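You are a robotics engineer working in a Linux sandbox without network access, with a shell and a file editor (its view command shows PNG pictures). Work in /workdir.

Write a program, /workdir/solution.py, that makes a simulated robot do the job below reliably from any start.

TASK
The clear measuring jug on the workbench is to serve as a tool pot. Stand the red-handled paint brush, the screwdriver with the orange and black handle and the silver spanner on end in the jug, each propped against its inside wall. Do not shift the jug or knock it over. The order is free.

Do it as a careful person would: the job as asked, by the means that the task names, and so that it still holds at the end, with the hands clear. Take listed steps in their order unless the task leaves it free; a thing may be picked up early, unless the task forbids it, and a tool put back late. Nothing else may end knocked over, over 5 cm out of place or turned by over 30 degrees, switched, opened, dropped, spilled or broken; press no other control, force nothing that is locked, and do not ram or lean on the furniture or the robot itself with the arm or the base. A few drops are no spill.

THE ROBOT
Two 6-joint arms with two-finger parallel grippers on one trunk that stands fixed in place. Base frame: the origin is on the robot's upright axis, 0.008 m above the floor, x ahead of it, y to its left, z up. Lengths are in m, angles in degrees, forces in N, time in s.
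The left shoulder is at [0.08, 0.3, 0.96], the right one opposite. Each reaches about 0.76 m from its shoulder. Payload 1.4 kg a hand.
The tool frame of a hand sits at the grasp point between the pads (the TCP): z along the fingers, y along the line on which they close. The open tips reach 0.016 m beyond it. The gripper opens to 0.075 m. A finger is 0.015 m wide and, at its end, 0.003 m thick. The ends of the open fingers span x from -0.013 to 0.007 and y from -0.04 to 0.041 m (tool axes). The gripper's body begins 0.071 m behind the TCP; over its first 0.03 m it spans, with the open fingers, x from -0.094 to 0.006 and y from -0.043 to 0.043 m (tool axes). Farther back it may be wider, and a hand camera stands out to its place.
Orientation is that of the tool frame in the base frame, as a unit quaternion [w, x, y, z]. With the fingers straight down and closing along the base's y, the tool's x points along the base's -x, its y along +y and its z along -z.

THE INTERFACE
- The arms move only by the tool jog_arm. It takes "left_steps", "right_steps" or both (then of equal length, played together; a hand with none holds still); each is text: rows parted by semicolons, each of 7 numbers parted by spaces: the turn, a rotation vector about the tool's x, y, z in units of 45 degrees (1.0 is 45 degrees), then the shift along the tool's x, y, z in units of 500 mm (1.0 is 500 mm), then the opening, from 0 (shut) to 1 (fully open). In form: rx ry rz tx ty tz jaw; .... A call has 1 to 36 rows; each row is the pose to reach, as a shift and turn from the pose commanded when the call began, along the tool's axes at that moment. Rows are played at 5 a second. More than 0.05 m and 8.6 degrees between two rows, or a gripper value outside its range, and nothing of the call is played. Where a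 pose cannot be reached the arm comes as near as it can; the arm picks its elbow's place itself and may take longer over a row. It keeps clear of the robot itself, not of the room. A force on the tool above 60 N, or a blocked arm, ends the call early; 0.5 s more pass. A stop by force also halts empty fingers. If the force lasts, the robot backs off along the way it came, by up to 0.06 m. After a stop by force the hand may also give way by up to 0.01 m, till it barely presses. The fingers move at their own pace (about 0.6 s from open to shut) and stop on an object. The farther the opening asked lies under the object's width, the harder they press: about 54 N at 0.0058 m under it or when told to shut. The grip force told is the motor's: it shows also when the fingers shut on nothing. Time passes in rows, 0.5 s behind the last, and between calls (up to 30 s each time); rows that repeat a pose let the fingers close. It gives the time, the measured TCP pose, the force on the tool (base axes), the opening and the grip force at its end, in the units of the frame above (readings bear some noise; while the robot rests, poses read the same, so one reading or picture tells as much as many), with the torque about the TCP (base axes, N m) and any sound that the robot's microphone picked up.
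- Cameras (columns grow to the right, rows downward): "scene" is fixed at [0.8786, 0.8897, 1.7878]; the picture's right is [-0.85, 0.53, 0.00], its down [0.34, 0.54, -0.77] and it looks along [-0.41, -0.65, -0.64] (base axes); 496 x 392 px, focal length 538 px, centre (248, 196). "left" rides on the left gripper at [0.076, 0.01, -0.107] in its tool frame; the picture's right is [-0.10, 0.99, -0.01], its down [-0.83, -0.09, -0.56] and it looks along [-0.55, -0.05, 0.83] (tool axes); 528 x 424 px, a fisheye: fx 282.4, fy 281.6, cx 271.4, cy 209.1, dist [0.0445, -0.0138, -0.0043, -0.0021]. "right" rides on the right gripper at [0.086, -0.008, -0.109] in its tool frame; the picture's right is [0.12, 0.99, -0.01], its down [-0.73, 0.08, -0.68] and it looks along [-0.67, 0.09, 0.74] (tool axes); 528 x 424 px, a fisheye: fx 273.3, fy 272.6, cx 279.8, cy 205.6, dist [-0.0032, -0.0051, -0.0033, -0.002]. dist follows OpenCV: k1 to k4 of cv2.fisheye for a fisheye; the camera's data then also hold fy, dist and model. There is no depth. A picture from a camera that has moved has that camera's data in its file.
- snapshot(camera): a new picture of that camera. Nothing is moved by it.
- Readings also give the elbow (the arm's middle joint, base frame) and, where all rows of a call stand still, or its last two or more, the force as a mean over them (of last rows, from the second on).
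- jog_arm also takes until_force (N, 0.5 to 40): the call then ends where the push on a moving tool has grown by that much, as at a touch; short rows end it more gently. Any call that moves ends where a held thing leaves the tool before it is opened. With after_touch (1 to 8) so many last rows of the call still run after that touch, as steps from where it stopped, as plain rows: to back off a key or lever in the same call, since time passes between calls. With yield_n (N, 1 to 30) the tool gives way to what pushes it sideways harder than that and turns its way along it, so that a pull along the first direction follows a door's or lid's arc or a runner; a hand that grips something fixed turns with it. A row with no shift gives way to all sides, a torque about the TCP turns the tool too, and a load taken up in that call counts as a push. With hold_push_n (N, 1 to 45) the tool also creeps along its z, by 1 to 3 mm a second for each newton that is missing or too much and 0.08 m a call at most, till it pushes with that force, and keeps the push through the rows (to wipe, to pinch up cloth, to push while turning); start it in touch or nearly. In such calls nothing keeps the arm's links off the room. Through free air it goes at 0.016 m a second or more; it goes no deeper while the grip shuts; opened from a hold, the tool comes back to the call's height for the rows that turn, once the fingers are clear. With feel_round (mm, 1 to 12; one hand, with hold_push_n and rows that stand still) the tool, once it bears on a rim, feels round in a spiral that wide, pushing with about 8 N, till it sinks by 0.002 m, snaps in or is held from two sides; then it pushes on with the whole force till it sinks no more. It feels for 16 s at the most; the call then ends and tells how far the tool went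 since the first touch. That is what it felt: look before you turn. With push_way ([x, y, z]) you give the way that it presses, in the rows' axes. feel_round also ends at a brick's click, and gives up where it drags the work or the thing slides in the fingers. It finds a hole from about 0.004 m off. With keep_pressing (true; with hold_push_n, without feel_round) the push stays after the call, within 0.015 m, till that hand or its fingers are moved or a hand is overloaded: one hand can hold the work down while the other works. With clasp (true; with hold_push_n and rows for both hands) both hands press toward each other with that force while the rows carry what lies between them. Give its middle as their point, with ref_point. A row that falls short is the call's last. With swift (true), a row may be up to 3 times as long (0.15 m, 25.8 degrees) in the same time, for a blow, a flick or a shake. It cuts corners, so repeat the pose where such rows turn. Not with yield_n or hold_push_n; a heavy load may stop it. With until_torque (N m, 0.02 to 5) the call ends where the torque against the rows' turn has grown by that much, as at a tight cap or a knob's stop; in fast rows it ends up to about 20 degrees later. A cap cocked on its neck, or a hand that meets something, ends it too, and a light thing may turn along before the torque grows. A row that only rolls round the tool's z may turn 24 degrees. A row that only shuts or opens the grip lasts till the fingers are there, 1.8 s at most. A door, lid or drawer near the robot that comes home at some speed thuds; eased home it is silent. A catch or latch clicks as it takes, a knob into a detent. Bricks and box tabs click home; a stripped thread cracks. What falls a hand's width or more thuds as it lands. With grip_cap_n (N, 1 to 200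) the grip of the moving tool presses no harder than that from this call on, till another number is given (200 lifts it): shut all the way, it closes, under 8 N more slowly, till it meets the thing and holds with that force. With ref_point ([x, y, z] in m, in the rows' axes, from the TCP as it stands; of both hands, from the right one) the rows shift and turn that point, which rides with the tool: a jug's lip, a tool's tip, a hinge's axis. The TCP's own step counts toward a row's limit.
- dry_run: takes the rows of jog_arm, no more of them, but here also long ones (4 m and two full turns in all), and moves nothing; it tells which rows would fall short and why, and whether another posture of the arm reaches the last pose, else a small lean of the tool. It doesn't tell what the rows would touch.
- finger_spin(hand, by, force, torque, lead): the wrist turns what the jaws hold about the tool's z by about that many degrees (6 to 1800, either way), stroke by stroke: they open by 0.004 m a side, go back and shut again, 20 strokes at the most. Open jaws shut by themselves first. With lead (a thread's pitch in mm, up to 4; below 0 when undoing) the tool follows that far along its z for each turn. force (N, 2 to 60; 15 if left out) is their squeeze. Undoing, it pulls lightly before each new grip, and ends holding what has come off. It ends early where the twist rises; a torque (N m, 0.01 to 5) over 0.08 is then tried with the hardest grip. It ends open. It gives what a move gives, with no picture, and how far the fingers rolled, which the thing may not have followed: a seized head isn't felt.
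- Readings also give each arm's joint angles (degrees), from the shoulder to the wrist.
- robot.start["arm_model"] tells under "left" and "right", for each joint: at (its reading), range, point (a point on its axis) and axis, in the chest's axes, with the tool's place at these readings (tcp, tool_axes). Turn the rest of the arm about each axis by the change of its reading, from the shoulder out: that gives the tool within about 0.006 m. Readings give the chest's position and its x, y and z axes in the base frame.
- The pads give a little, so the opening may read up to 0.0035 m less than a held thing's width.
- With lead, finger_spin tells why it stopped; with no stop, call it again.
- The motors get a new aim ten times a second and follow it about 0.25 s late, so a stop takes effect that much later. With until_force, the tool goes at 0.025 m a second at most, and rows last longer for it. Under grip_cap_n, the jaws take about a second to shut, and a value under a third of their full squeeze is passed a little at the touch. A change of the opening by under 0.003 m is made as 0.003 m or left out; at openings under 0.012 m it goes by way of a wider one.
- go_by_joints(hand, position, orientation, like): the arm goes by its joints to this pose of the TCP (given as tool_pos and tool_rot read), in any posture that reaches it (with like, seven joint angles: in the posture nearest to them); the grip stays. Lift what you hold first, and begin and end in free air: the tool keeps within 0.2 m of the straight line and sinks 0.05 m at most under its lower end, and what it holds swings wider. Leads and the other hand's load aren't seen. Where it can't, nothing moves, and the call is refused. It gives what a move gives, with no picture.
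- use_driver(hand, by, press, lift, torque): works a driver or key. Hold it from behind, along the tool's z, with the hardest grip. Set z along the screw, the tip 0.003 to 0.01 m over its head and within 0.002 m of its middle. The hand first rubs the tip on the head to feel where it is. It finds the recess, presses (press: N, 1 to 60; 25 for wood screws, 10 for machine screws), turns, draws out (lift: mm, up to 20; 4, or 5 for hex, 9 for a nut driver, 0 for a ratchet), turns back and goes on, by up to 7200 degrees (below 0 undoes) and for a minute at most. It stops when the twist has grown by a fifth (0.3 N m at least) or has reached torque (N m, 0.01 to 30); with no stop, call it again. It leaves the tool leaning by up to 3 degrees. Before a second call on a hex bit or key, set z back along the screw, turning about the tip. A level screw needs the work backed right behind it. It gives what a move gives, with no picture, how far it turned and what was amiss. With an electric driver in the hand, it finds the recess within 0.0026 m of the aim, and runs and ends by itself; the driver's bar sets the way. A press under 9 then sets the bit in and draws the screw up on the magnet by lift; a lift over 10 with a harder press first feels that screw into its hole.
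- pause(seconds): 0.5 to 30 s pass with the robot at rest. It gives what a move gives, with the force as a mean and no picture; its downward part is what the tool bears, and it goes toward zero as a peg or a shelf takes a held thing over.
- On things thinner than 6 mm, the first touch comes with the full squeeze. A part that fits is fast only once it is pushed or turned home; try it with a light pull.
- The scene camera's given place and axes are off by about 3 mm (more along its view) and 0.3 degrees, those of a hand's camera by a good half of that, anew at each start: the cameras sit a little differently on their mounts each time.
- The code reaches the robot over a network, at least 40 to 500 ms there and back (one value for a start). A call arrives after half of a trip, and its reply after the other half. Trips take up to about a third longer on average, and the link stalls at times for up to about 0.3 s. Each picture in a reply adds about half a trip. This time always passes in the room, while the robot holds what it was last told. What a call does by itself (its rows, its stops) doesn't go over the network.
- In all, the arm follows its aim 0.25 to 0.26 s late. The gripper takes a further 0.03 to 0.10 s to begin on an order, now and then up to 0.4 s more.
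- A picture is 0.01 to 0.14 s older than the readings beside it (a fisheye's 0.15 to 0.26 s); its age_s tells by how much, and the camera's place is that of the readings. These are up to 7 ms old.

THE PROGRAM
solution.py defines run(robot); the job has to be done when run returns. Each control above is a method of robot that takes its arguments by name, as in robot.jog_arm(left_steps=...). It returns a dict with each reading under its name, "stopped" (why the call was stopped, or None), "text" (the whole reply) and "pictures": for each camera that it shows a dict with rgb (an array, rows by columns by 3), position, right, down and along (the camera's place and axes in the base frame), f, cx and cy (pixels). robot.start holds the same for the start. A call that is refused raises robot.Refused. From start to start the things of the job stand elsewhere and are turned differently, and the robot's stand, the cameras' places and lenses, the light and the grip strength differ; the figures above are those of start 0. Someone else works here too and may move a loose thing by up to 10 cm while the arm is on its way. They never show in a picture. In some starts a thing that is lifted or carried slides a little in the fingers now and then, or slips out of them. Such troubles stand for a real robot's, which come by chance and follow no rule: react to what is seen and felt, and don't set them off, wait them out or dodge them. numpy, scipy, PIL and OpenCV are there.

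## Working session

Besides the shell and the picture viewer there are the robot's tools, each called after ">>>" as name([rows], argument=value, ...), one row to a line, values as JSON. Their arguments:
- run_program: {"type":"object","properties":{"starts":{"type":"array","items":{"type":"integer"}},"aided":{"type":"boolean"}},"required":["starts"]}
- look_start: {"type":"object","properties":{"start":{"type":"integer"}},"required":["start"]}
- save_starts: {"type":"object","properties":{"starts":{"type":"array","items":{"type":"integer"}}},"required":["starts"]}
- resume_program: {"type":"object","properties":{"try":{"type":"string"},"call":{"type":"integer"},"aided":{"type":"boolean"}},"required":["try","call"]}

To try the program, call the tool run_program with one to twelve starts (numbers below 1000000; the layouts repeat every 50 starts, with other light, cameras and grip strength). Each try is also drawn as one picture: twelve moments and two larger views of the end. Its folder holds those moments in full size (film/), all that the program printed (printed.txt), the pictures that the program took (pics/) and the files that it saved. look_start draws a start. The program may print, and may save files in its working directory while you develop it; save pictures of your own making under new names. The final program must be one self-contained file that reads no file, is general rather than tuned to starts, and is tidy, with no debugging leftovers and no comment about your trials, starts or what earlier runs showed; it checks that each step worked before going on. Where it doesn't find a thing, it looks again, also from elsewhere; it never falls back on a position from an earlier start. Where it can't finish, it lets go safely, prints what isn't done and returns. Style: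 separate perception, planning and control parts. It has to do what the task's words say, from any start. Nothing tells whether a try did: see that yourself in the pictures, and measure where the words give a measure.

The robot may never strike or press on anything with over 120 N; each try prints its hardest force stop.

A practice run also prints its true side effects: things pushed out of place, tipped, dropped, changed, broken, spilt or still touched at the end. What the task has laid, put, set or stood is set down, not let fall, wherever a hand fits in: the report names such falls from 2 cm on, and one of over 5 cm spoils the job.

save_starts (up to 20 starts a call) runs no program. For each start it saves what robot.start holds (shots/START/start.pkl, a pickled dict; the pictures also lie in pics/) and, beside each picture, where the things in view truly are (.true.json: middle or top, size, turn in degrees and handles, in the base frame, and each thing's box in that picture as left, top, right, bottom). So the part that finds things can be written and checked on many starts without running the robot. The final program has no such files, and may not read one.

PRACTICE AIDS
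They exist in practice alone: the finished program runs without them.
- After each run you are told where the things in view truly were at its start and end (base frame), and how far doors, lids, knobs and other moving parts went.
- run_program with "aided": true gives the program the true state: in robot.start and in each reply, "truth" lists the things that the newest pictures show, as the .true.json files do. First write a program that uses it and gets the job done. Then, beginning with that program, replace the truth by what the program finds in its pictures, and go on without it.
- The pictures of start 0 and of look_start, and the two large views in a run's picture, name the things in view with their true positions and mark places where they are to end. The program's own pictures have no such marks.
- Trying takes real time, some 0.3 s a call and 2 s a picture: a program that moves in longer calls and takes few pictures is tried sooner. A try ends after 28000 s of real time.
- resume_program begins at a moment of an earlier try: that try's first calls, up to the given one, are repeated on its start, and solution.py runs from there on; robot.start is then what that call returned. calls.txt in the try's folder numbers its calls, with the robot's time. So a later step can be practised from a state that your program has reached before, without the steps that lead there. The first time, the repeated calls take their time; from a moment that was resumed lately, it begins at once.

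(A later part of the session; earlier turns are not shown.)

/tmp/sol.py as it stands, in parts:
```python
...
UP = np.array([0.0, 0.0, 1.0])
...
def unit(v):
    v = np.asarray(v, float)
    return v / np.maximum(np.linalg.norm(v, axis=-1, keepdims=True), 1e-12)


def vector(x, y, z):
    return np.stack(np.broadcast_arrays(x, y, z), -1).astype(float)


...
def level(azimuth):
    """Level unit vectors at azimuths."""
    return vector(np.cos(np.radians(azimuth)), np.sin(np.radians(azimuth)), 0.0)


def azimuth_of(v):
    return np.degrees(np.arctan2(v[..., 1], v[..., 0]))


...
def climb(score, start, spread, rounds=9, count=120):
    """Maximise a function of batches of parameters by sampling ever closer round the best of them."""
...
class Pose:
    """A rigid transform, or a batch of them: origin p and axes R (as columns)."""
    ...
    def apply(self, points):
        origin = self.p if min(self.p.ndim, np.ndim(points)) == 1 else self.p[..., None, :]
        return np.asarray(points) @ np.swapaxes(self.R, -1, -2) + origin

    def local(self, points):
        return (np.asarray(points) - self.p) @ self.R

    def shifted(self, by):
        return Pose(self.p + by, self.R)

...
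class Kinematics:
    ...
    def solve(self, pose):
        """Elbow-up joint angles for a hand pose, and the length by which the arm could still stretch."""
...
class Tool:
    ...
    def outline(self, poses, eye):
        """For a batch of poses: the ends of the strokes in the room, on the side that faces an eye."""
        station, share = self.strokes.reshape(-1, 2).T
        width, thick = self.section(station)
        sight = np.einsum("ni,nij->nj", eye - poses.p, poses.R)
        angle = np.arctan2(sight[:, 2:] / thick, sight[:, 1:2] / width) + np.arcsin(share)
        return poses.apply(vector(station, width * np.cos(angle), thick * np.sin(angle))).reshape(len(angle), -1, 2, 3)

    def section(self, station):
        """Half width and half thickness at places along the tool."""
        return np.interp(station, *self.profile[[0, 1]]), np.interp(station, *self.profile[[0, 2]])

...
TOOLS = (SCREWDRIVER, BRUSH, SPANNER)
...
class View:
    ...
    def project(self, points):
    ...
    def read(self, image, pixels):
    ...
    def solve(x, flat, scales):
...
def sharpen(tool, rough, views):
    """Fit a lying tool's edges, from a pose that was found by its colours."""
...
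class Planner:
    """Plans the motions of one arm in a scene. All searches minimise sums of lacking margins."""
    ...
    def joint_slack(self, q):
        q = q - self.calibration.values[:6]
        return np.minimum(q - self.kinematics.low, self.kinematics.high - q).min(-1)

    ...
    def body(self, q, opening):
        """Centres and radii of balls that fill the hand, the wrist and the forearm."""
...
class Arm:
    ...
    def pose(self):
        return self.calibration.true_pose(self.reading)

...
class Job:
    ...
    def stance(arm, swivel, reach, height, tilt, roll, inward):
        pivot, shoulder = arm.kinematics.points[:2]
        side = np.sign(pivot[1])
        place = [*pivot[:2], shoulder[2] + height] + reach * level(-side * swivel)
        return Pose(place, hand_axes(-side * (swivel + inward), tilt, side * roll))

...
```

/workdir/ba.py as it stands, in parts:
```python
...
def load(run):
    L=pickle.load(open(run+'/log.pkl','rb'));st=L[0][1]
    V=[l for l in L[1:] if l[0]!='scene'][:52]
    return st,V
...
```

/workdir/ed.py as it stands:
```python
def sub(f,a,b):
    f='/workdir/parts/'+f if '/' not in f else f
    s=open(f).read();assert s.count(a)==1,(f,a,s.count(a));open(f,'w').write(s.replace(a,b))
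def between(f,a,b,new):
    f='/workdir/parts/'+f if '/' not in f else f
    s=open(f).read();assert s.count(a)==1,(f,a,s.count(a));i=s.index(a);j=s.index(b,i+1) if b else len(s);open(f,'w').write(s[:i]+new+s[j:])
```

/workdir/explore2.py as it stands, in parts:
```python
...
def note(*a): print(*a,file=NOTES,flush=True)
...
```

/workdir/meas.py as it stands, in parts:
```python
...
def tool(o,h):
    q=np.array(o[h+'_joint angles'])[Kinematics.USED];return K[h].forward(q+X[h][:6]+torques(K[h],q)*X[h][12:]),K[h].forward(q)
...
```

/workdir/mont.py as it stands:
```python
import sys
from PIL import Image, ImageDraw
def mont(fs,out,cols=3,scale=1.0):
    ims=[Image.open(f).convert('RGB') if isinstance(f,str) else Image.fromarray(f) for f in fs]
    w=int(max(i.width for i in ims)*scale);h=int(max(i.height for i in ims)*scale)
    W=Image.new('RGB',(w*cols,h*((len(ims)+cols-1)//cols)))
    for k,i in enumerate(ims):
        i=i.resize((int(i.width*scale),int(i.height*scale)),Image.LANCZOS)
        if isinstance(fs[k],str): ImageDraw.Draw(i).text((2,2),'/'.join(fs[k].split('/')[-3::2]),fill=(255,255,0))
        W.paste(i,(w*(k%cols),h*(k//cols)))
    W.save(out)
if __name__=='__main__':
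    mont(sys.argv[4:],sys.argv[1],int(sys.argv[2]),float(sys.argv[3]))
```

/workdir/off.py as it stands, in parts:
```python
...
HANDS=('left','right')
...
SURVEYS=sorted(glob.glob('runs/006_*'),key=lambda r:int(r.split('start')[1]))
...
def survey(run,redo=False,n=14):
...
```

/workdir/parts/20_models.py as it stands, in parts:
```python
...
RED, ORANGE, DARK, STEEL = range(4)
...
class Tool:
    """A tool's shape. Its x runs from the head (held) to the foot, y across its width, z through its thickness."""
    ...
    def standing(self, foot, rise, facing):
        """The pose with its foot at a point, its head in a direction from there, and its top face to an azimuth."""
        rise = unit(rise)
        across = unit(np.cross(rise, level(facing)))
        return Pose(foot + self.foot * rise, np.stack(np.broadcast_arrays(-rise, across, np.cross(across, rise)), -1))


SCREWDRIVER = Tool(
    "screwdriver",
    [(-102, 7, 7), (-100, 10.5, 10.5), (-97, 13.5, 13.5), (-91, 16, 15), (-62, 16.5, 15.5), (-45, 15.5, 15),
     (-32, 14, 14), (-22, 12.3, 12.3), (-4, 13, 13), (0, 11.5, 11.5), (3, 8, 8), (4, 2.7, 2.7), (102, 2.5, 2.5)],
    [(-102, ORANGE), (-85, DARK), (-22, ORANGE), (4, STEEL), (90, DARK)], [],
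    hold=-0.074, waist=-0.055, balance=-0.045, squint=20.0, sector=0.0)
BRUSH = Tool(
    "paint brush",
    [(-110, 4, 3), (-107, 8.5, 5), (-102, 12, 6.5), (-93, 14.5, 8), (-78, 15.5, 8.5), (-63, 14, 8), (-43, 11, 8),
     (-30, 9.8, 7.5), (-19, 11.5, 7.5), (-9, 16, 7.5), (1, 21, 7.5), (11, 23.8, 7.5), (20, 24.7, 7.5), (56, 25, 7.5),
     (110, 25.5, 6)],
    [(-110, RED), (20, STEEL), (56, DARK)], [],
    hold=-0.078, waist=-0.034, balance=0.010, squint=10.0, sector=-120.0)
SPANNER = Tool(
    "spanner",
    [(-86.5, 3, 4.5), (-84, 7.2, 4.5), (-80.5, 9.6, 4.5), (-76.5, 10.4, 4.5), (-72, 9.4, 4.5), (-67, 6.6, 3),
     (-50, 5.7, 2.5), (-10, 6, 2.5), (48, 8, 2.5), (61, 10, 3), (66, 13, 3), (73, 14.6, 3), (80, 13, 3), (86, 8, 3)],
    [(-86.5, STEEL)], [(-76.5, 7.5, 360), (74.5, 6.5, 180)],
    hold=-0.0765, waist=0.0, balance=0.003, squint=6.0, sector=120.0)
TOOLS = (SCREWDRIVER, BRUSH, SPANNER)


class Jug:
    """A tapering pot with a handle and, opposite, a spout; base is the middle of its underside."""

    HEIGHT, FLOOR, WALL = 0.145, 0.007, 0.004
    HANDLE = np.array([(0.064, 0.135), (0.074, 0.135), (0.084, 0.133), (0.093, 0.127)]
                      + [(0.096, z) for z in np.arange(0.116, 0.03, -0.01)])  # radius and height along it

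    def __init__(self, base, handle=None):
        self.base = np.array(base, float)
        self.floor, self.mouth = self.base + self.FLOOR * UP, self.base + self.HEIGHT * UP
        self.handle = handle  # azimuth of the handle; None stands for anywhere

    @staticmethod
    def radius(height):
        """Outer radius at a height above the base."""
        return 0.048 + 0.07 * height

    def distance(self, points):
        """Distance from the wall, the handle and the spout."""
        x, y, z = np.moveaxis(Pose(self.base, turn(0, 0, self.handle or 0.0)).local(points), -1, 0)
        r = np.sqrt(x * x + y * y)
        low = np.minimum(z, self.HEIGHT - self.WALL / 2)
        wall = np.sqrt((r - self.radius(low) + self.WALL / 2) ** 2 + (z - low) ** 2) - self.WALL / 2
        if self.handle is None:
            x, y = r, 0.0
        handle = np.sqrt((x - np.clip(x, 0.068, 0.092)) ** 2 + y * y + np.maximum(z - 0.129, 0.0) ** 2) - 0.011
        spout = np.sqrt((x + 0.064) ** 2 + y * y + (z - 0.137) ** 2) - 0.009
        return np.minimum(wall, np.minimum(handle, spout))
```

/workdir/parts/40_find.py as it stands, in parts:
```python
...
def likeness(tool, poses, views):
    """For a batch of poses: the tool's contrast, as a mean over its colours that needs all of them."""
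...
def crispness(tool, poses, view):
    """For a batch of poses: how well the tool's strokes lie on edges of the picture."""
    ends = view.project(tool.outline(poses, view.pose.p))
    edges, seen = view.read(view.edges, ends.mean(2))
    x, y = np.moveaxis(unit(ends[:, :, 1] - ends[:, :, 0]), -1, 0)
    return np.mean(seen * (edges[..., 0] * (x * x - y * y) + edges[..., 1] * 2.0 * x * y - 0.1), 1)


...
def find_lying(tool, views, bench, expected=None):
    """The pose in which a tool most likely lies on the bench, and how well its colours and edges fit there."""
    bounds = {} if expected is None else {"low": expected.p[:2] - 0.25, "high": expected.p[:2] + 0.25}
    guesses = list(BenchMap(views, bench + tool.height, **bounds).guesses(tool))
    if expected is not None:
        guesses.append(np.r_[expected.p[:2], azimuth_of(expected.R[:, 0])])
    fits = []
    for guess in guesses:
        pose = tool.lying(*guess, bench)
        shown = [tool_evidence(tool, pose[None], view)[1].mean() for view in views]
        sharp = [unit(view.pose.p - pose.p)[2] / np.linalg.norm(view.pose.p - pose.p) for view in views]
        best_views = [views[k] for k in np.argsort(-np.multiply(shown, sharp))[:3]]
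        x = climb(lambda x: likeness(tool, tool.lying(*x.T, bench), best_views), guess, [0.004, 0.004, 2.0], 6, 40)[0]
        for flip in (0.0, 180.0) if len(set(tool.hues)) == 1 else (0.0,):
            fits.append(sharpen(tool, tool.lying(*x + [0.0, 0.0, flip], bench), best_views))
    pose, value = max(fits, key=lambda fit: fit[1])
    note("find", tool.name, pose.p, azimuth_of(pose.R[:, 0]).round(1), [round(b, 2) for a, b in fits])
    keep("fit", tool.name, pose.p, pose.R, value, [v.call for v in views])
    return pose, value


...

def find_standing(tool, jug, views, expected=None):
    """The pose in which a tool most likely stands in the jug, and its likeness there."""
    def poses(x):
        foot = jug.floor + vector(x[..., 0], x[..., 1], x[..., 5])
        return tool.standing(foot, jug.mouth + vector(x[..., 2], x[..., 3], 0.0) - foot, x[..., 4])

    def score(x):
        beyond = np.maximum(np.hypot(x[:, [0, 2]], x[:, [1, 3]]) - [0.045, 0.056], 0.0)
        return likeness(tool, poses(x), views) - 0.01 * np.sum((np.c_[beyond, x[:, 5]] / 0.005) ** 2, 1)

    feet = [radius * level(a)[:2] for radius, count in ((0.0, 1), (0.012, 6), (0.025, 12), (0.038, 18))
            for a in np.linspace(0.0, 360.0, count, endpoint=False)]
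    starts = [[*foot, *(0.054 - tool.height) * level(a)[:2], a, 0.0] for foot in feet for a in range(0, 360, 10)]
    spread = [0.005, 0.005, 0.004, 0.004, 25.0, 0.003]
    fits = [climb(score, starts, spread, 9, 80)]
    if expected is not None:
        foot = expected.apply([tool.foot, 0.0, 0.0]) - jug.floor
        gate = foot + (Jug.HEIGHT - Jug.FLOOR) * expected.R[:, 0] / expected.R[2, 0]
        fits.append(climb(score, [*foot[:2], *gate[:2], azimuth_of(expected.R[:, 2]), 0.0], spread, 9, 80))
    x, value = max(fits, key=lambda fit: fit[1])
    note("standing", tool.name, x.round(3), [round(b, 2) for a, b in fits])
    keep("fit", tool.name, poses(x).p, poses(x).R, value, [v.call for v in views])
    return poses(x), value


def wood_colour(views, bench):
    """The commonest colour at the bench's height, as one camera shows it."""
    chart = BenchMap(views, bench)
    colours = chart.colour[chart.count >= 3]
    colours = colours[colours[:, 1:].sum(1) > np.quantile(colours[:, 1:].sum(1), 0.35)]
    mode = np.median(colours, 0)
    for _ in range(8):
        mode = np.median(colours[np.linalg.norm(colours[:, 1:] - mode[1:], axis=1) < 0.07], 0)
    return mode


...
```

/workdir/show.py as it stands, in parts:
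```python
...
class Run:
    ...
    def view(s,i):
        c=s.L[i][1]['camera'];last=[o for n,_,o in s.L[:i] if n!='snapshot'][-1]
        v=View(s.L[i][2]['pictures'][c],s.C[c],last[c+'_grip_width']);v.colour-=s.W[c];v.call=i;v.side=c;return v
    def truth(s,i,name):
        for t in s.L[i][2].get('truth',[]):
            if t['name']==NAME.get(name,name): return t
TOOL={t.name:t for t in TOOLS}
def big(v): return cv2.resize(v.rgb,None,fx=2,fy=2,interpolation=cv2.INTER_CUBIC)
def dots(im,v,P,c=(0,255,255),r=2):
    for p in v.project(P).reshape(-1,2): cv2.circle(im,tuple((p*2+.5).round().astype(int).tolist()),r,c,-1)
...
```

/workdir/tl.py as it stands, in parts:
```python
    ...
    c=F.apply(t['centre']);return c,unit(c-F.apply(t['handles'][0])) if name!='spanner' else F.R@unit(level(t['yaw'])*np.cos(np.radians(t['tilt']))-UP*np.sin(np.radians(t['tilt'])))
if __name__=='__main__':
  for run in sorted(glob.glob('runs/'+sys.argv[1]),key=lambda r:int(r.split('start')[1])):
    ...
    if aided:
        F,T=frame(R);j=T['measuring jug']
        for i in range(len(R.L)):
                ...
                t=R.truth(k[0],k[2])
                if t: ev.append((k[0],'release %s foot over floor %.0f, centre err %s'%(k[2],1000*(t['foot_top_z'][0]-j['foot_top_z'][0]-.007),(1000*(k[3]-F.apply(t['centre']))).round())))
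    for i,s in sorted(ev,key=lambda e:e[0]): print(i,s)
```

View /workdir/pics/a.png

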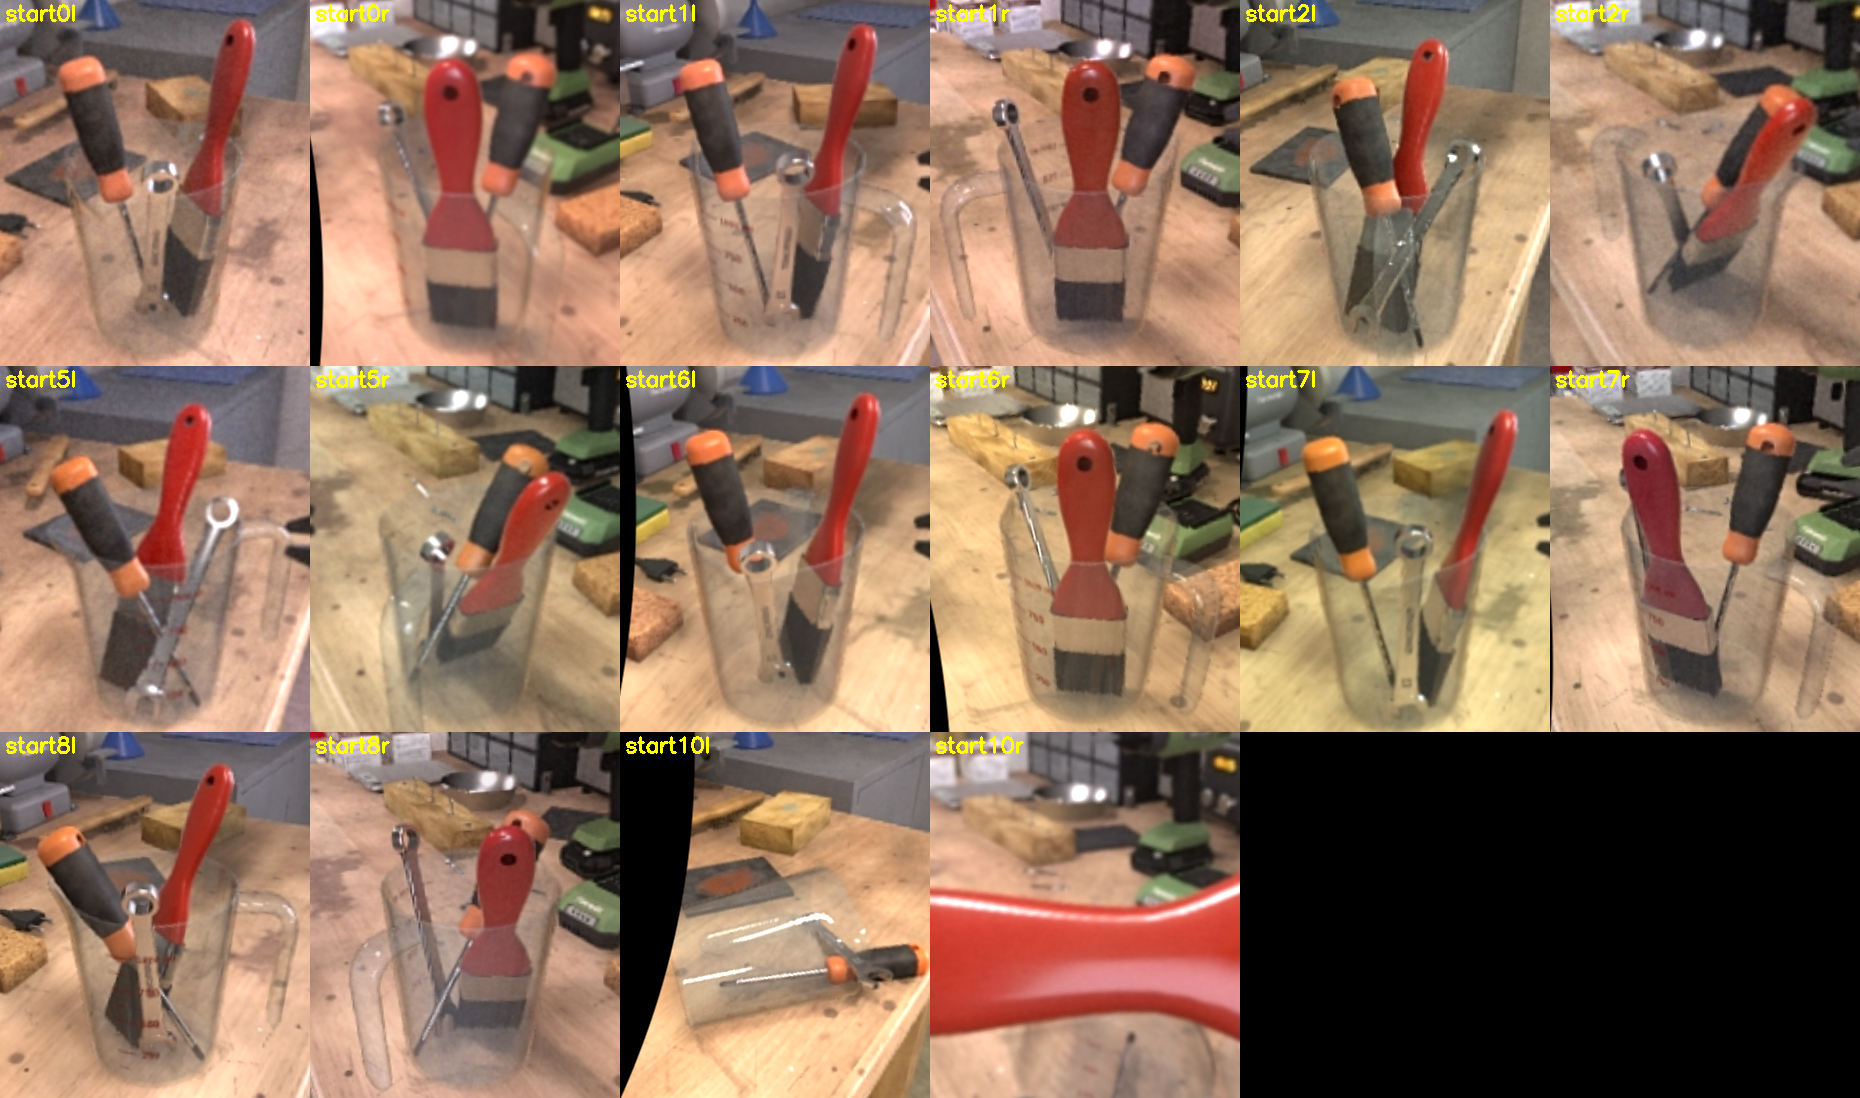

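```bash
cd /workdir && cat > t_after.py <<'E'
from tl import *
def state(R,i,name):
    t=R.truth(i,name);j=R.truth(i,'measuring jug')
    if not(t and j): return None
    ax=np.array(j['centre'])-.014*level(j['yaw']);ax[2]=j['foot_top_z'][0]
    d=level(t['yaw'])*np.cos(np.radians(t['tilt']))-UP*np.sin(np.radians(t['tilt']));c=np.array(t['centre'])-ax
    if name!='spanner': d=unit(np.subtract(t['centre'],t['handles'][0]))
    else:
        s=np.clip((c[2]-.007)/.085,0,1);d=level(t['yaw'])*np.sqrt(1-s*s)-s*UP
    f=c+TOOL[name].foot*d;g=c+d*(.145-c[2])/d[2]
    return np.r_[f*1000,g[:2]*1000,np.degrees(np.arccos(-d[2]))].round()
if __name__=='__main__':
  for run in sorted(glob.glob('runs/'+sys.argv[1]),key=lambda r:int(r.split('start')[1])):
    R=Run(run);print(run)
    for k in R.K:
        if k[1]=='release' and k[2]!='spanner':
            P=Pose(k[3],k[4]);print(' ',k[2][:5],'believed',((P.apply([TOOL[k[2]].foot,0,0])-R.jug.base)*1000).round(),end=' ');last=None
            for i in range(k[0],len(R.L)):
                s=state(R,i,k[2])
                if s is not None and(last is None or np.abs(s-last).max()>6): print('+%d'%(i-k[0]),' '.join('%d'%v for v in s),end=' | ');last=s
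            print()
E
python t_after.py '009_start?'; python - <<'E'
import pickle
L=pickle.load(open('/workdir/runs/009_start5/log.pkl','rb'))
print([t for t in L[-1][2]['truth'] if t['name']=='spanner'])
E
```

```text
runs/009_start0
  screw believed [1. 4. 8.] +0 -10 -4 7 31 1 17 | +1 -10 -5 8 39 2 20 | 
  paint believed [ -5. -16.  10.] +0 -12 -19 6 -30 -32 9 | +1 -12 -19 5 -28 -41 11 | 
runs/009_start1
  screw believed [ 4.  6. 11.] +0 -3 0 7 35 5 16 | +1 -4 1 8 48 3 21 | 
  paint believed [ -2. -12.  13.] +0 -2 -14 6 -21 -34 11 | +1 -2 -15 5 -20 -44 14 | 
runs/009_start2
  screw believed [ 4.  5. 11.] +0 -4 -7 6 32 -2 15 | +60 -40 17 4 35 -15 30 | 
  paint believed [  1. -15.  14.] +0 -2 -20 6 -26 -35 12 | +1 14 8 6 -22 -44 25 | +34 7 9 5 -9 -49 23 | +48 6 25 4 11 -52 29 | 
runs/009_start5
  screw believed [ 1.  4. 10.] +0 -2 -4 5 33 4 15 | +1 -50 -5 8 38 7 33 | +46 -49 6 9 38 15 33 | 
  paint believed [  8. -12.  15.] +0 6 -23 8 -13 -38 10 | +1 8 19 6 -3 -48 26 | +2 10 26 6 7 -48 28 | +117 8 17 4 8 -47 25 | +121 12 26 6 7 -48 28 | 
runs/009_start6
  screw believed [-5.  2. 10.] +0 -9 -8 6 29 2 16 | +1 -11 -9 7 38 4 20 | 
  paint believed [ -4. -15.  13.] +0 -6 -20 6 -28 -30 10 | +1 -5 -21 5 -27 -41 12 | 
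runs/009_start7
  screw believed [4. 6. 9.] +0 -8 1 7 33 6 17 | 
  paint believed [-15.  -3.  10.] +0 -20 -4 7 -29 -30 11 | +1 -17 -4 6 -39 -30 14 | +2 -17 -3 5 -44 -23 14 | 
runs/009_start8
  screw believed [ 5.  6. 10.] +0 -5 2 7 35 4 16 | +1 -54 -7 12 43 20 37 | +40 -54 0 11 43 20 36 | 
  paint believed [ 11. -14.  15.] +0 12 -15 9 -12 -35 13 | +1 16 12 5 -3 -47 24 | +56 23 11 6 -3 -47 24 | 
[{'name': 'spanner', 'centre': [0.447, -0.023, 0.931], 'size': [0.174, 0.03, 0.009], 'yaw': 69.0, 'tilt': 67, 'foot_top_z': [0.849, 1.014], 'handles': [[0.448, -0.023, 0.931]]}]
```

```bash
cd /workdir && cat > t_st.py <<'E'
from off import *
s=survey(SURVEYS[0])
ST=Job.STANCES[:6]+[(20,.52,.24,100,0,25),(35,.50,.24,95,0,-25),(33,.48,.20,62,0,-33),(38,.40,.16,42,60,-38),(44,.36,.14,28,0,-44),(25,.36,.12,22,0,0),Job.STANCES[0]]
for h in HANDS:
    c=s.C[h];P=Planner(c,None);a=types.SimpleNamespace(kinematics=c.kinematics);k=c.kinematics;last=None
    for st in ST:
        p=Job.stance(a,*st);q,sp=k.solve(p)
        if last is not None:
            C,r=P.body(np.linspace(last,q,20),.003)
            print(h,st,q.round(),'spare %.3f slack %.0f'%(sp,P.joint_slack(q)),'low %.3f minx %.3f'%((C[...,2]-r).min(),(C[...,0]-r)[np.abs(C[...,1])<.2].min(initial=9)),(p@c.mount).p)
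        last=q
    break
print(k.low,k.high)
E
python t_st.py
```

```text
left (12, 0.4, 0.13, 28, -85, 0) [ 4.  8. 77. 68. 86. 78.] spare 0.077 slack 19 low 1.044 minx 0.268 [0.371 0.151 1.183]
left (0, 0.46, 0.1, 30, 0, 0) [-0. 28. 53. 69. 90. -0.] spare 0.029 slack 18 low 1.044 minx 0.336 [0.393 0.306 1.117]
left (-8, 0.37, 0.11, 20, 80, 0) [ -0.   8.  78.  74.  93. -73.] spare 0.078 slack 13 low 1.044 minx 9.000 [0.369 0.426 1.173]
left (8, 0.5, 0.15, 42, 100, 0) [ 14.  16.  71.  51.  94. -95.] spare 0.064 slack 22 low 1.054 minx 0.426 [0.507 0.317 1.207]
left (12, 0.42, 0.14, 55, 15, 35) [  2.   2.  89.  44.  55. -45.] spare 0.106 slack 43 low 1.081 minx 0.402 [0.398 0.331 1.101]
left (20, 0.52, 0.24, 100, 0, 25) [  9.   6. 103. -32.  54.   7.] spare 0.149 slack 55 low 1.063 minx 0.402 [0.485 0.195 1.1  ]
left (35, 0.5, 0.24, 95, 0, -25) [ 47.   2. 103. -21. 127.  -4.] spare 0.148 slack 49 low 1.072 minx 0.143 [0.367 0.038 1.109]
left (33, 0.48, 0.2, 62, 0, -33) [ 43.  16.  63.  47. 127.  24.] spare 0.047 slack 39 low 1.081 minx 0.143 [0.325 0.045 1.141]
left (38, 0.4, 0.16, 42, 60, -38) [ 52.  17.  61.  73. 122. -16.] spare 0.043 slack 13 low 1.104 minx 0.163 [0.274 0.128 1.18 ]
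left (44, 0.36, 0.14, 28, 0, -44) [ 49.  15.  60.  86. 111.  45.] spare 0.041 slack 1 low 1.084 minx 0.163 [0.194 0.056 1.161]
left (25, 0.36, 0.12, 22, 0, 0) [25. 13. 67. 78. 90. -0.] spare 0.054 slack 9 low 1.064 minx 0.163 [0.282 0.203 1.154]
left (0, 0.28, 0.1, 16, 0, 0) [-0. -1. 86. 79. 90. -0.] spare 0.100 slack 8 low 1.044 minx 0.260 [0.23  0.306 1.146]
[-148.  -88.    2.  -88.    2. -118.] [173. 118. 175.  88. 178. 118.]
```

View /workdir/runs/009_start5/film.png

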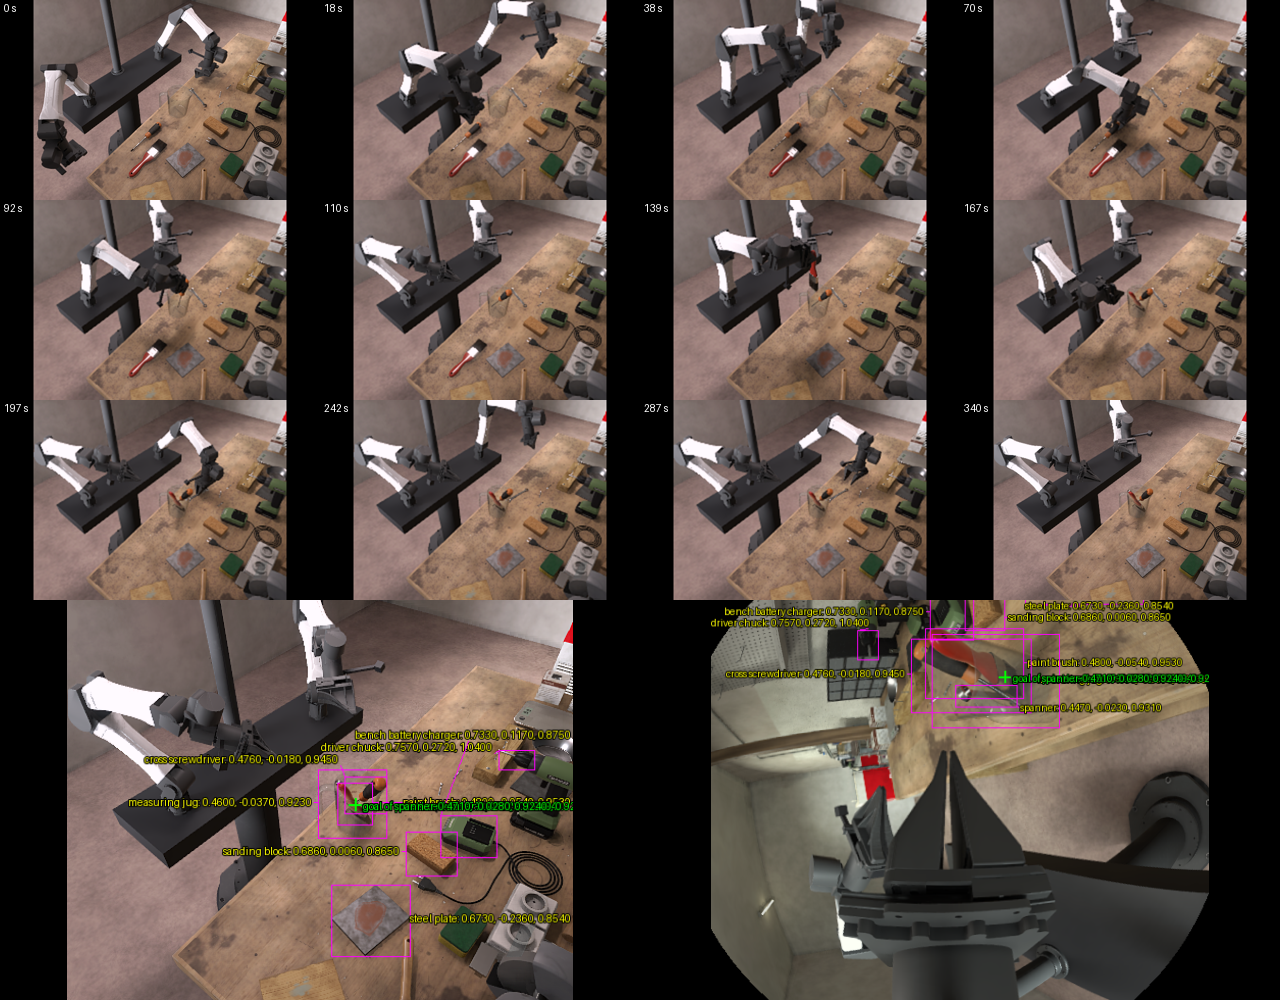

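```bash
cd /workdir && cat > t_prof.py <<'E'
from show import *
off=np.arange(-3,3.01,.2)*.001;acc={t:[] for t in TOOLS};ax={t:[] for t in TOOLS}
for run in glob.glob('runs/009*'):
    R=Run(run)
    for k in R.K:
        if k[1]=='fit' and len(k[6])==1 and abs(k[3][2]-R.z-TOOL[k[2]].height)<1e-6 and k[5]>.5:
            t=TOOL[k[2]];v=R.view(k[6][0]);P=sharpen(t,Pose(k[3],k[4]).shifted(.001*UP),[v])[0]
            E=t.outline(P[None],v.pose.p)[0];L=P.local(E);d=unit(L[:,1]-L[:,0])
            side=np.abs(t.strokes[:,:,1]).min(1)==1
            n=np.where(side[:,None],np.sign(L[:,0,1:2])*P.R[:,1],P.R[:,0])
            e=v.project(E+off[:,None,None,None]*n[:,None]);g,seen=v.read(v.edges,e.mean(2));x,y=np.moveaxis(unit(e[:,:,1]-e[:,:,0]),-1,0)
            acc[t].append(np.where(seen,g[...,0]*(x*x-y*y)+2*g[...,1]*x*y,np.nan))
import warnings;warnings.simplefilter('ignore')
for t in TOOLS:
    m=np.nan_to_num(np.nanmean(acc[t],0));s=t.strokes[:,:,0].mean(1)*1000;print(t.name,len(acc[t]))
    both=(m[:,:49]+m[:,49:98])/2
    print(' '.join('%.0f:%.1f(%+.1f,%.1f)'%(s[i],t.section(s[i]/1000)[0]*1000,off[both[:,i].argmax()]*1000,both[:,i].max()) for i in range(0,49,1)))
    print(' '.join('%.0f:%+.1f,%.1f'%(s[i],off[m[:,i].argmax()]*1000,m[:,i].max()) for i in range(98,len(s))))
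print(R.C['left'].kinematics.points[:2])
E
python t_prof.py
```

```text
screwdriver 11
-101:8.0(+3.0,0.7) -100:10.0(+2.4,0.7) -99:11.7(+2.2,0.8) -97:13.7(+1.8,0.8) -94:15.0(+1.2,0.6) -90:16.0(+0.8,0.5) -85:16.1(+0.6,0.6) -80:16.2(+0.2,0.9) -75:16.3(+0.0,0.9) -70:16.4(+0.0,0.9) -65:16.4(-0.2,0.9) -60:16.4(+0.0,0.9) -55:16.1(-0.2,0.9) -51:15.8(+0.2,0.9) -46:15.5(+0.4,1.0) -41:15.0(+0.6,1.0) -36:14.5(+0.4,1.0) -32:13.9(+0.2,0.9) -27:13.2(+0.0,1.0) -23:12.4(+0.6,0.3) -18:12.5(-0.2,0.8) -13:12.7(-0.6,0.8) -8:12.8(+0.0,0.8) -4:12.8(+0.2,0.9) -0:11.6(+0.2,0.9) 2:9.5(+0.4,0.9) 3:8.1(-0.8,0.8) 3:5.7(-0.8,0.7) 4:3.7(+0.8,0.6) 6:2.7(-2.6,0.6) 11:2.7(-2.6,0.7) 16:2.7(-2.6,0.7) 21:2.7(-2.6,0.7) 26:2.7(-2.6,0.8) 31:2.6(-2.6,0.8) 36:2.6(-2.4,0.7) 41:2.6(-2.6,0.8) 46:2.6(-1.8,0.8) 50:2.6(-1.8,0.9) 55:2.6(-1.8,0.8) 60:2.6(-1.8,0.9) 65:2.6(-1.6,0.8) 70:2.6(-3.0,0.0) 75:2.6(-3.0,0.0) 80:2.5(-3.0,0.0) 85:2.5(-3.0,0.0) 90:2.5(-3.0,0.0) 95:2.5(-3.0,0.0) 100:2.5(-3.0,0.0)
-102:+0.4,0.7 -102:+0.8,0.8 -102:+0.8,0.8 -102:+0.8,0.8 -102:+0.6,0.8 -85:+1.0,0.7 -85:+1.6,0.8 -85:+2.0,0.7 -85:+2.4,0.4 -85:+2.4,0.6 -85:+2.2,0.5 -85:+2.0,0.4 -85:+1.6,0.7 -85:+1.4,0.8 -85:+1.0,0.8 -85:+0.8,0.8 -22:+0.6,0.8 -22:+0.4,0.8 -22:+0.4,0.9 -22:+0.2,0.8 -22:+0.2,0.8 -22:+0.0,0.9 -22:-0.2,0.7 -22:+0.6,0.8 -22:+0.4,0.8 4:-1.4,0.6 4:-1.6,0.7 90:-3.0,0.0 90:-3.0,0.0 102:-3.0,0.0 102:-3.0,0.0
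paint brush 14
-109:5.0(+0.6,0.8) -108:7.0(+0.2,0.8) -106:9.0(+0.4,0.9) -104:10.7(+0.2,0.9) -101:12.4(+0.2,1.0) -97:13.5(-0.2,1.0) -92:14.6(-0.4,1.0) -87:14.9(-0.4,1.0) -82:15.2(-0.4,1.0) -77:15.4(-0.4,1.0) -72:14.9(-0.2,1.1) -67:14.4(-0.2,1.1) -62:13.9(+0.0,1.0) -57:13.1(-0.2,1.0) -52:12.4(-0.2,1.0) -48:11.7(-0.2,1.0) -43:11.0(-0.2,1.0) -38:10.5(-0.2,1.0) -33:10.0(-0.2,1.0) -28:10.1(-0.4,0.9) -23:10.9(-0.6,0.9) -19:11.7(-0.4,0.9) -15:13.3(-0.4,0.9) -12:14.9(-0.4,0.9) -8:16.4(-0.2,0.9) -5:18.0(-0.4,0.9) -2:19.6(-0.6,0.9) 2:21.2(-1.0,0.9) 6:22.4(-1.0,0.9) 10:23.6(-1.0,0.9) 15:24.2(-0.6,0.7) 20:24.7(+1.4,0.3) 25:24.7(+1.0,0.5) 30:24.8(+0.8,0.6) 35:24.8(+0.0,0.7) 40:24.9(-0.2,0.7) 46:24.9(+0.0,0.7) 51:25.0(-0.8,0.6) 56:25.0(+2.0,0.5) 61:25.0(+1.0,0.7) 66:25.1(+0.0,1.0) 71:25.1(+0.4,0.6) 77:25.2(+0.2,0.6) 82:25.2(+0.6,0.6) 87:25.3(+0.4,0.6) 92:25.3(+0.8,0.5) 97:25.4(-0.4,0.5) 102:25.4(+0.0,0.6) 107:25.5(-3.0,0.0)
-110:+0.4,0.7 -110:+0.4,0.7 -110:+0.4,0.7 20:-0.2,1.0 20:+0.0,0.7 20:-0.2,1.0 20:-0.2,1.0 20:-0.2,1.0 20:-0.2,1.0 20:+0.0,1.0 20:-0.2,1.0 20:+0.0,1.1 20:+0.0,1.0 20:+0.2,0.9 56:+2.6,0.6 56:-0.2,0.6 56:+2.0,0.7 56:+2.8,0.4 56:+0.8,0.6 56:+0.8,0.6 56:+1.2,0.5 56:+1.4,0.8 56:+1.2,0.7 56:+1.6,0.8 56:+1.4,0.8 110:-3.0,0.0 110:-3.0,0.0 110:-3.0,0.0 110:-3.0,0.0 110:-3.0,0.0 110:-3.0,0.0 110:-3.0,0.0 110:-3.0,0.0 110:-3.0,0.0 110:-3.0,0.0 110:-3.0,0.0
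spanner 14
-86:3.8(+0.6,0.9) -85:5.4(+0.2,0.8) -84:7.3(+0.2,0.7) -82:8.5(+0.6,0.7) -79:9.8(+0.6,0.7) -76:10.3(+0.4,0.7) -72:9.5(+0.0,0.7) -70:8.1(-0.2,0.6) -67:6.6(+0.6,0.4) -63:6.4(+0.2,0.8) -59:6.2(-0.2,0.8) -55:6.0(+0.0,0.9) -51:5.8(+0.0,0.8) -47:5.7(+0.0,0.9) -43:5.8(+0.2,0.9) -38:5.8(+0.2,0.8) -34:5.8(+0.2,0.8) -30:5.8(+0.2,0.9) -26:5.9(+0.2,0.8) -22:5.9(+0.2,0.8) -18:5.9(+0.2,0.9) -13:6.0(+0.2,0.8) -9:6.0(+0.0,0.8) -5:6.2(+0.0,0.8) -1:6.3(+0.0,0.8) 3:6.5(+0.0,0.8) 7:6.6(+0.0,0.8) 11:6.7(+0.0,0.8) 16:6.9(-0.2,0.8) 20:7.0(-0.2,0.8) 24:7.2(-0.2,0.7) 28:7.3(-0.2,0.7) 32:7.5(-0.8,0.7) 36:7.6(-0.6,0.7) 41:7.7(-0.2,0.7) 45:7.9(-0.2,0.7) 49:8.1(-0.2,0.7) 53:8.7(-0.4,0.7) 57:9.3(-1.2,0.6) 60:9.9(-0.4,0.5) 63:11.2(-0.4,0.5) 65:12.7(+0.6,0.5) 69:13.6(+0.8,0.4) 72:14.4(+1.4,0.4) 76:14.0(+2.2,0.3) 79:13.2(-0.2,0.5) 81:11.8(+3.0,0.3) 83:10.3(+0.0,0.3) 85:8.8(+0.2,0.4)
-87:+3.0,0.7 -87:+3.0,0.8 -87:+3.0,0.6 86:-3.0,0.2 86:-3.0,0.1 86:+2.8,0.1 86:+2.6,0.1 86:+3.0,0.3 86:+2.0,0.3 -69:-0.4,0.7 -70:-0.2,0.6 -71:-0.4,0.6 -73:-0.4,0.5 -75:-1.0,0.5 -78:+0.0,0.5 -80:+1.0,0.6 -82:+0.4,0.7 -83:+0.6,0.7 -84:+0.6,0.7 -84:+0.6,0.8 -83:+0.6,0.8 -82:+0.4,0.7 -80:+0.6,0.6 -78:+0.0,0.6 -75:+0.0,0.6 -73:+0.0,0.7 -71:-0.2,0.7 -70:-0.2,0.8 -69:-0.2,0.7 73:+0.8,0.3 72:+0.0,0.4 70:+0.4,0.7 69:+0.4,0.8 68:+0.2,0.6 68:+0.0,0.6 69:+0.2,0.5 70:+0.2,0.4 72:-0.2,0.2 73:-1.4,0.3
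[[0.06  0.3   0.919]
 [0.08  0.3   0.96 ]]
```

```bash
cd /workdir && python - <<'E'
from ed import *
between('20_models.py','SCREWDRIVER = Tool(','TOOLS = (','''SCREWDRIVER = Tool(
    "screwdriver",
    [(-102, 9, 9), (-100, 12, 12), (-97, 14.7, 14.5), (-91, 16.5, 15), (-62, 16.4, 15.5), (-45, 15.8, 15),
     (-32, 14.2, 14), (-22, 12.5, 12.5), (-13, 12.2, 12.2), (-4, 13, 13), (0, 11.7, 11.7), (2.5, 8, 8), (3.5, 2.7, 2.7),
     (102, 2.5, 2.5)],
    [(-102, ORANGE), (-83.5, DARK), (-22, ORANGE), (3, STEEL), (90, DARK)], [],
    hold=-0.074, waist=-0.055, balance=-0.045, squint=20.0, sector=0.0)
BRUSH = Tool(
    "paint brush",
    [(-110, 4, 3), (-107, 8.7, 5), (-102, 12.2, 6.5), (-93, 14.2, 8), (-78, 15.1, 8.5), (-63, 13.9, 8), (-43, 10.8, 8),
     (-30, 9.5, 7.5), (-19, 11.1, 7.5), (-9, 15.7, 7.5), (1, 20.1, 7.5), (11, 22.8, 7.5), (20, 24.5, 7.5),
     (57, 25.2, 7.5), (110, 25.5, 6)],
    [(-110, RED), (20, STEEL), (57, DARK)], [],
    hold=-0.078, waist=-0.034, balance=0.010, squint=10.0, sector=-120.0)
SPANNER = Tool(
    "spanner",
    [(-86.5, 3.3, 4.5), (-84, 7.5, 4.5), (-80.5, 10, 4.5), (-76.5, 10.7, 4.5), (-72, 9.5, 4.5), (-67, 6.8, 3),
     (-50, 5.8, 2.5), (-10, 6.1, 2.5), (48, 7.7, 2.5), (61, 9.7, 3), (66, 13.3, 3), (73, 15, 3), (80, 13.3, 3),
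     (86, 8, 3)],
    [(-86.5, STEEL)], [(-76.3, 7.2, 360), (74.7, 6.5, 180)],
    hold=-0.0765, waist=0.0, balance=0.003, squint=6.0, sector=120.0)
''')
sub('20_models.py','HEIGHT, FLOOR, WALL = 0.145, 0.007, 0.004','HEIGHT, FLOOR, WALL = 0.145, 0.006, 0.003')
sub('20_models.py','return 0.048 + 0.07 * height','return 0.0485 + 0.07 * height')
between('40_find.py','def find_standing(','def wood_colour(','''def find_standing(tool, jug, views, expected=None):
    """The pose in which a tool most likely stands in the jug, and how well its colours and edges fit there."""
    def poses(x):
        foot = jug.floor + vector(x[..., 0], x[..., 1], x[..., 5])
        return tool.standing(foot, jug.mouth + vector(x[..., 2], x[..., 3], 0.0) - foot, x[..., 4])

    def score(x):
        beyond = np.maximum(np.hypot(x[:, [0, 2]], x[:, [1, 3]]) - [0.047, 0.058], 0.0)
        return (np.mean([crispness(tool, poses(x), view) for view in views], 0) + 0.5 * likeness(tool, poses(x), views)
                - 0.01 * np.sum((np.c_[beyond, x[:, 5]] / 0.005) ** 2, 1))

    feet = [(x, y) for x in np.linspace(-0.045, 0.045, 11) for y in np.linspace(-0.045, 0.045, 11)
            if np.hypot(x, y) < 0.048]
    starts = np.array([[*foot, *(0.055 - tool.height) * level(a)[:2], a, 0.0] for a in range(0, 360, 6) for foot in feet])
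    sides = sorted(((side, score(side)) for side in np.split(starts, 12)), key=lambda side: -side[1].max())
    groups = [side[np.argsort(-values)[:8]] for side, values in sides[:4]]
    if expected is not None:
        foot = expected.apply([tool.foot, 0.0, 0.0]) - jug.floor
        gate = foot + (Jug.HEIGHT - Jug.FLOOR) * expected.R[:, 0] / expected.R[2, 0]
        groups.append([*foot[:2], *gate[:2], azimuth_of(expected.R[:, 2]), 0.0])
    fits = [climb(score, group, [0.005, 0.005, 0.004, 0.004, 25.0, 0.003], 10, 90) for group in groups]
    x, value = max(fits, key=lambda fit: fit[1])
    note("standing", tool.name, x.round(3), np.round([b for a, b in fits], 2))
    keep("fit", tool.name, poses(x).p, poses(x).R, value, [v.call for v in views])
    return poses(x), value


''')
sub('40_find.py','[round(b, 2) for a, b in fits])\n    keep("fit", tool.name, pose.p','np.round([b for a, b in fits], 2))\n    keep("fit", tool.name, pose.p')
E
cat > t_stand.py <<'E'
from t_after import *
ims=[]
for run in sorted(glob.glob('runs/'+sys.argv[1]),key=lambda r:int(r.split('start')[1])):
    R=Run(run);rel=[k for k in R.K if k[1]=='release']
    for n,k in enumerate(rel):
        calls=[i for i in range(k[0],len(R.L)) if R.L[i][0]=='snapshot'][:2];V=[R.view(i) for i in calls];print(run[9:],n,end=' ')
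        for t in TOOLS:
            t0=time.time();P,val=find_standing(t,R.jug,V)
            if t.name in [q[2] for q in rel[:n+1]]:
                s=state(R,calls[0],t.name);s=state(R,calls[1],t.name) if s is None else s
                f=P.apply([t.foot,0,0])-R.jug.base;g=f+P.R[:,0]*(.145-f[2])/P.R[2,0]
                print('| %.2f'%val,(np.r_[f[:2],g[:2]]*1000-s[[0,1,3,4]]).round().astype(int),end=' ')
            else: print('| (%.2f)'%val,end=' ')
        print('%.1fs'%(time.time()-t0))
E
python t_stand.py '009_start?'
```

```text
start0 0 | 0.65 [9 8 0 2] | (0.12) | (0.12) 1.8s
start0 1 | 0.56 [10  8  1  1] | 0.83 [2 2 1 1] | (0.17) 1.8s
start0 2 | 0.55 [9 8 1 2] | 0.82 [1 2 1 2] | 0.19 [-28 -18 -18 -61] 1.9s
start1 0 | 0.34 [10  1 -1  4] | (0.09) | (0.19) 1.8s
start1 1 | 0.36 [ 22 -10  -1   3] | 0.76 [-1  2  0  0] | (0.15) 1.7s
start1 2 | 0.44 [ 7  2  0 -2] | 0.59 [-1  1 -1 -2] | 0.27 [-3 -1  3 -4] 1.8s
start2 0 | 0.57 [5 9 1 3] | (0.09) | (0.20) 1.7s
start2 1 | 0.45 [ 3 14 -1  4] | 0.64 [-1  3  1  3] | (0.18) 1.8s
start2 2 | 0.38 [ 2 10 -3  4] | 0.49 [-2  2 -3  5] | 0.26 [-2  2  1 -7] 1.7s
start5 0 | 0.73 [ 3 11  1 -1] | (0.10) | (0.17) 1.8s
start5 1 | 0.57 [ 5  7  1 -2] | 0.59 [ 0 -4 -1 -1] | (0.14) 1.7s
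start5 2 | 0.55 [ 9  9  3 -3] | 0.55 [ 2 -5  0 -3] | 0.33 [ 0 -2  2 -7] 1.7s
start6 0 | 0.62 [ 7  8  3 -2] | (0.09) | (0.13) 1.7s
start6 1 | 0.45 [ 6  8  3 -2] | 0.76 [ 1  0  1 -1] | (0.21) 1.7s
start6 2 | 0.30 [ 8  5  3 -4] | 0.67 [ 0 -1 -1 -3] | 0.23 [-45  -5 -32 -60] 1.7s
start7 0 | 0.54 [ 9  4  3 -3] | (0.10) | (0.12) 1.7s
start7 1 | 0.52 [ 8  5  3 -3] | 0.50 [ 0 -6  0 -8] | (0.25) 1.8s
start7 2 | 0.53 [ 7  4  3 -4] | 0.47 [-1 -8  0 -9] | 0.27 [-20 -16 -20 -52] 1.7s
start8 0 | 0.66 [8 2 0 0] | (0.13) | (0.25) 1.6s
start8 1 | 0.52 [ 7  3 -2  1] | 0.67 [-2 -2 -2 -1] | (0.18) 1.7s
start8 2 | 0.49 [11  2  3 -2] | 0.60 [ 3 -4  4 -3] | 0.26 [ 4 -2  3  1] 1.7s
```

```bash
cd /workdir && cat > t_pl.py <<'E'
from show import *
R=Run('runs/009_start5');ims=[]
for i in (16,18,48,len(R.L)-1):
    v=R.view(i);im=big(v)
    for x,z,c in((.16,.89,(255,0,0)),(.2,.89,(0,255,0)),(.16,.92,(0,255,255)),(.12,.89,(255,255,0))): dots(im,v,vector(x,np.arange(-.4,.41,.02),z),c,3)
    ims.append(im)
mont(ims,'pics/a.png',4,.45)
E
python t_pl.py; cat t_plan.py
```

```text
from off import *
def scene_of(s):
    f=s.run+'/scene.pkl'
    if not os.path.exists(f):
        b=find_jug(s.V,s.z)[0];pickle.dump((b,find_handle(b,s.V),[find_lying(t,s.V,s.z)[0] for t in TOOLS]),open(f,'wb'))
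    b,h,P=pickle.load(open(f,'rb'));tools=dict(zip(TOOLS,P))
    known=lambda p:np.min([t.distance(q,p+t.height*UP)-.012-t.height for t,q in tools.items()]+[np.linalg.norm(p-b,axis=-1)-.08],0)
    return Scene(Bench(s.V,s.z,known),Jug(b,h),tools)
if __name__=='__main__':
  ims=[]
  for r in SURVEYS:
    s=survey(r);sc=scene_of(s);print(r);B=sc.bench
    im=np.dstack([(B._room<0)*200,(B._inside>0)*70,(B._inside>0)*70]).astype(np.uint8)
    def draw(pts,col):
        for p in pts: cv2.circle(im,tuple(((p[:2]-B.low)/.0025).round().astype(int)[::-1].tolist()),1,col,-1)
    draw(sc.jug.base+.058*level(np.arange(0,360,10.)),(255,255,255))
    for tool in TOOLS:
        pl=Planner(s.C['left' if tool is SPANNER else 'right'],sc);t0=time.time();out=[]
        draw(sc.tools[tool].apply(tool.balls[:,:3]),(255,255,0))
        for k in range(4):
            for f in (pl.plan_take,pl.plan_shift,pl.plan_rake):
                c,p=f(tool);out.append('%s %.2f'%(type(p).__name__,c))
                if c<pl.WORKABLE: break
            else: out.append('FAIL');break
            if isinstance(p,Take): break
            sc.tools[tool]=p.goal if isinstance(p,Shift) else sc.tools[tool].shifted(p.pull*(1-.008/np.linalg.norm(p.pull)))
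            draw(sc.tools[tool].apply(tool.balls[:,:3]),(0,255,0) if isinstance(p,Shift) else (80,120,255))
        print('  ',tool.name,out,'%.1fs'%(time.time()-t0));t0=time.time()
        sol.note=lambda *a:print('      ',*a[2:],end=' ')
        c,path=pl.plan_stand(Load(tool,(p.grip if isinstance(p,Take) else grip_pose(tool,tool.hold,12,0)).inverse()));print('%.1fs'%(time.time()-t0));sol.note=lambda *a:None
        sc.tools[tool]=path[-1]
    ims.append(im[::-1,::-1].copy())
  mont(ims,'pics/c.png',3,1)
```

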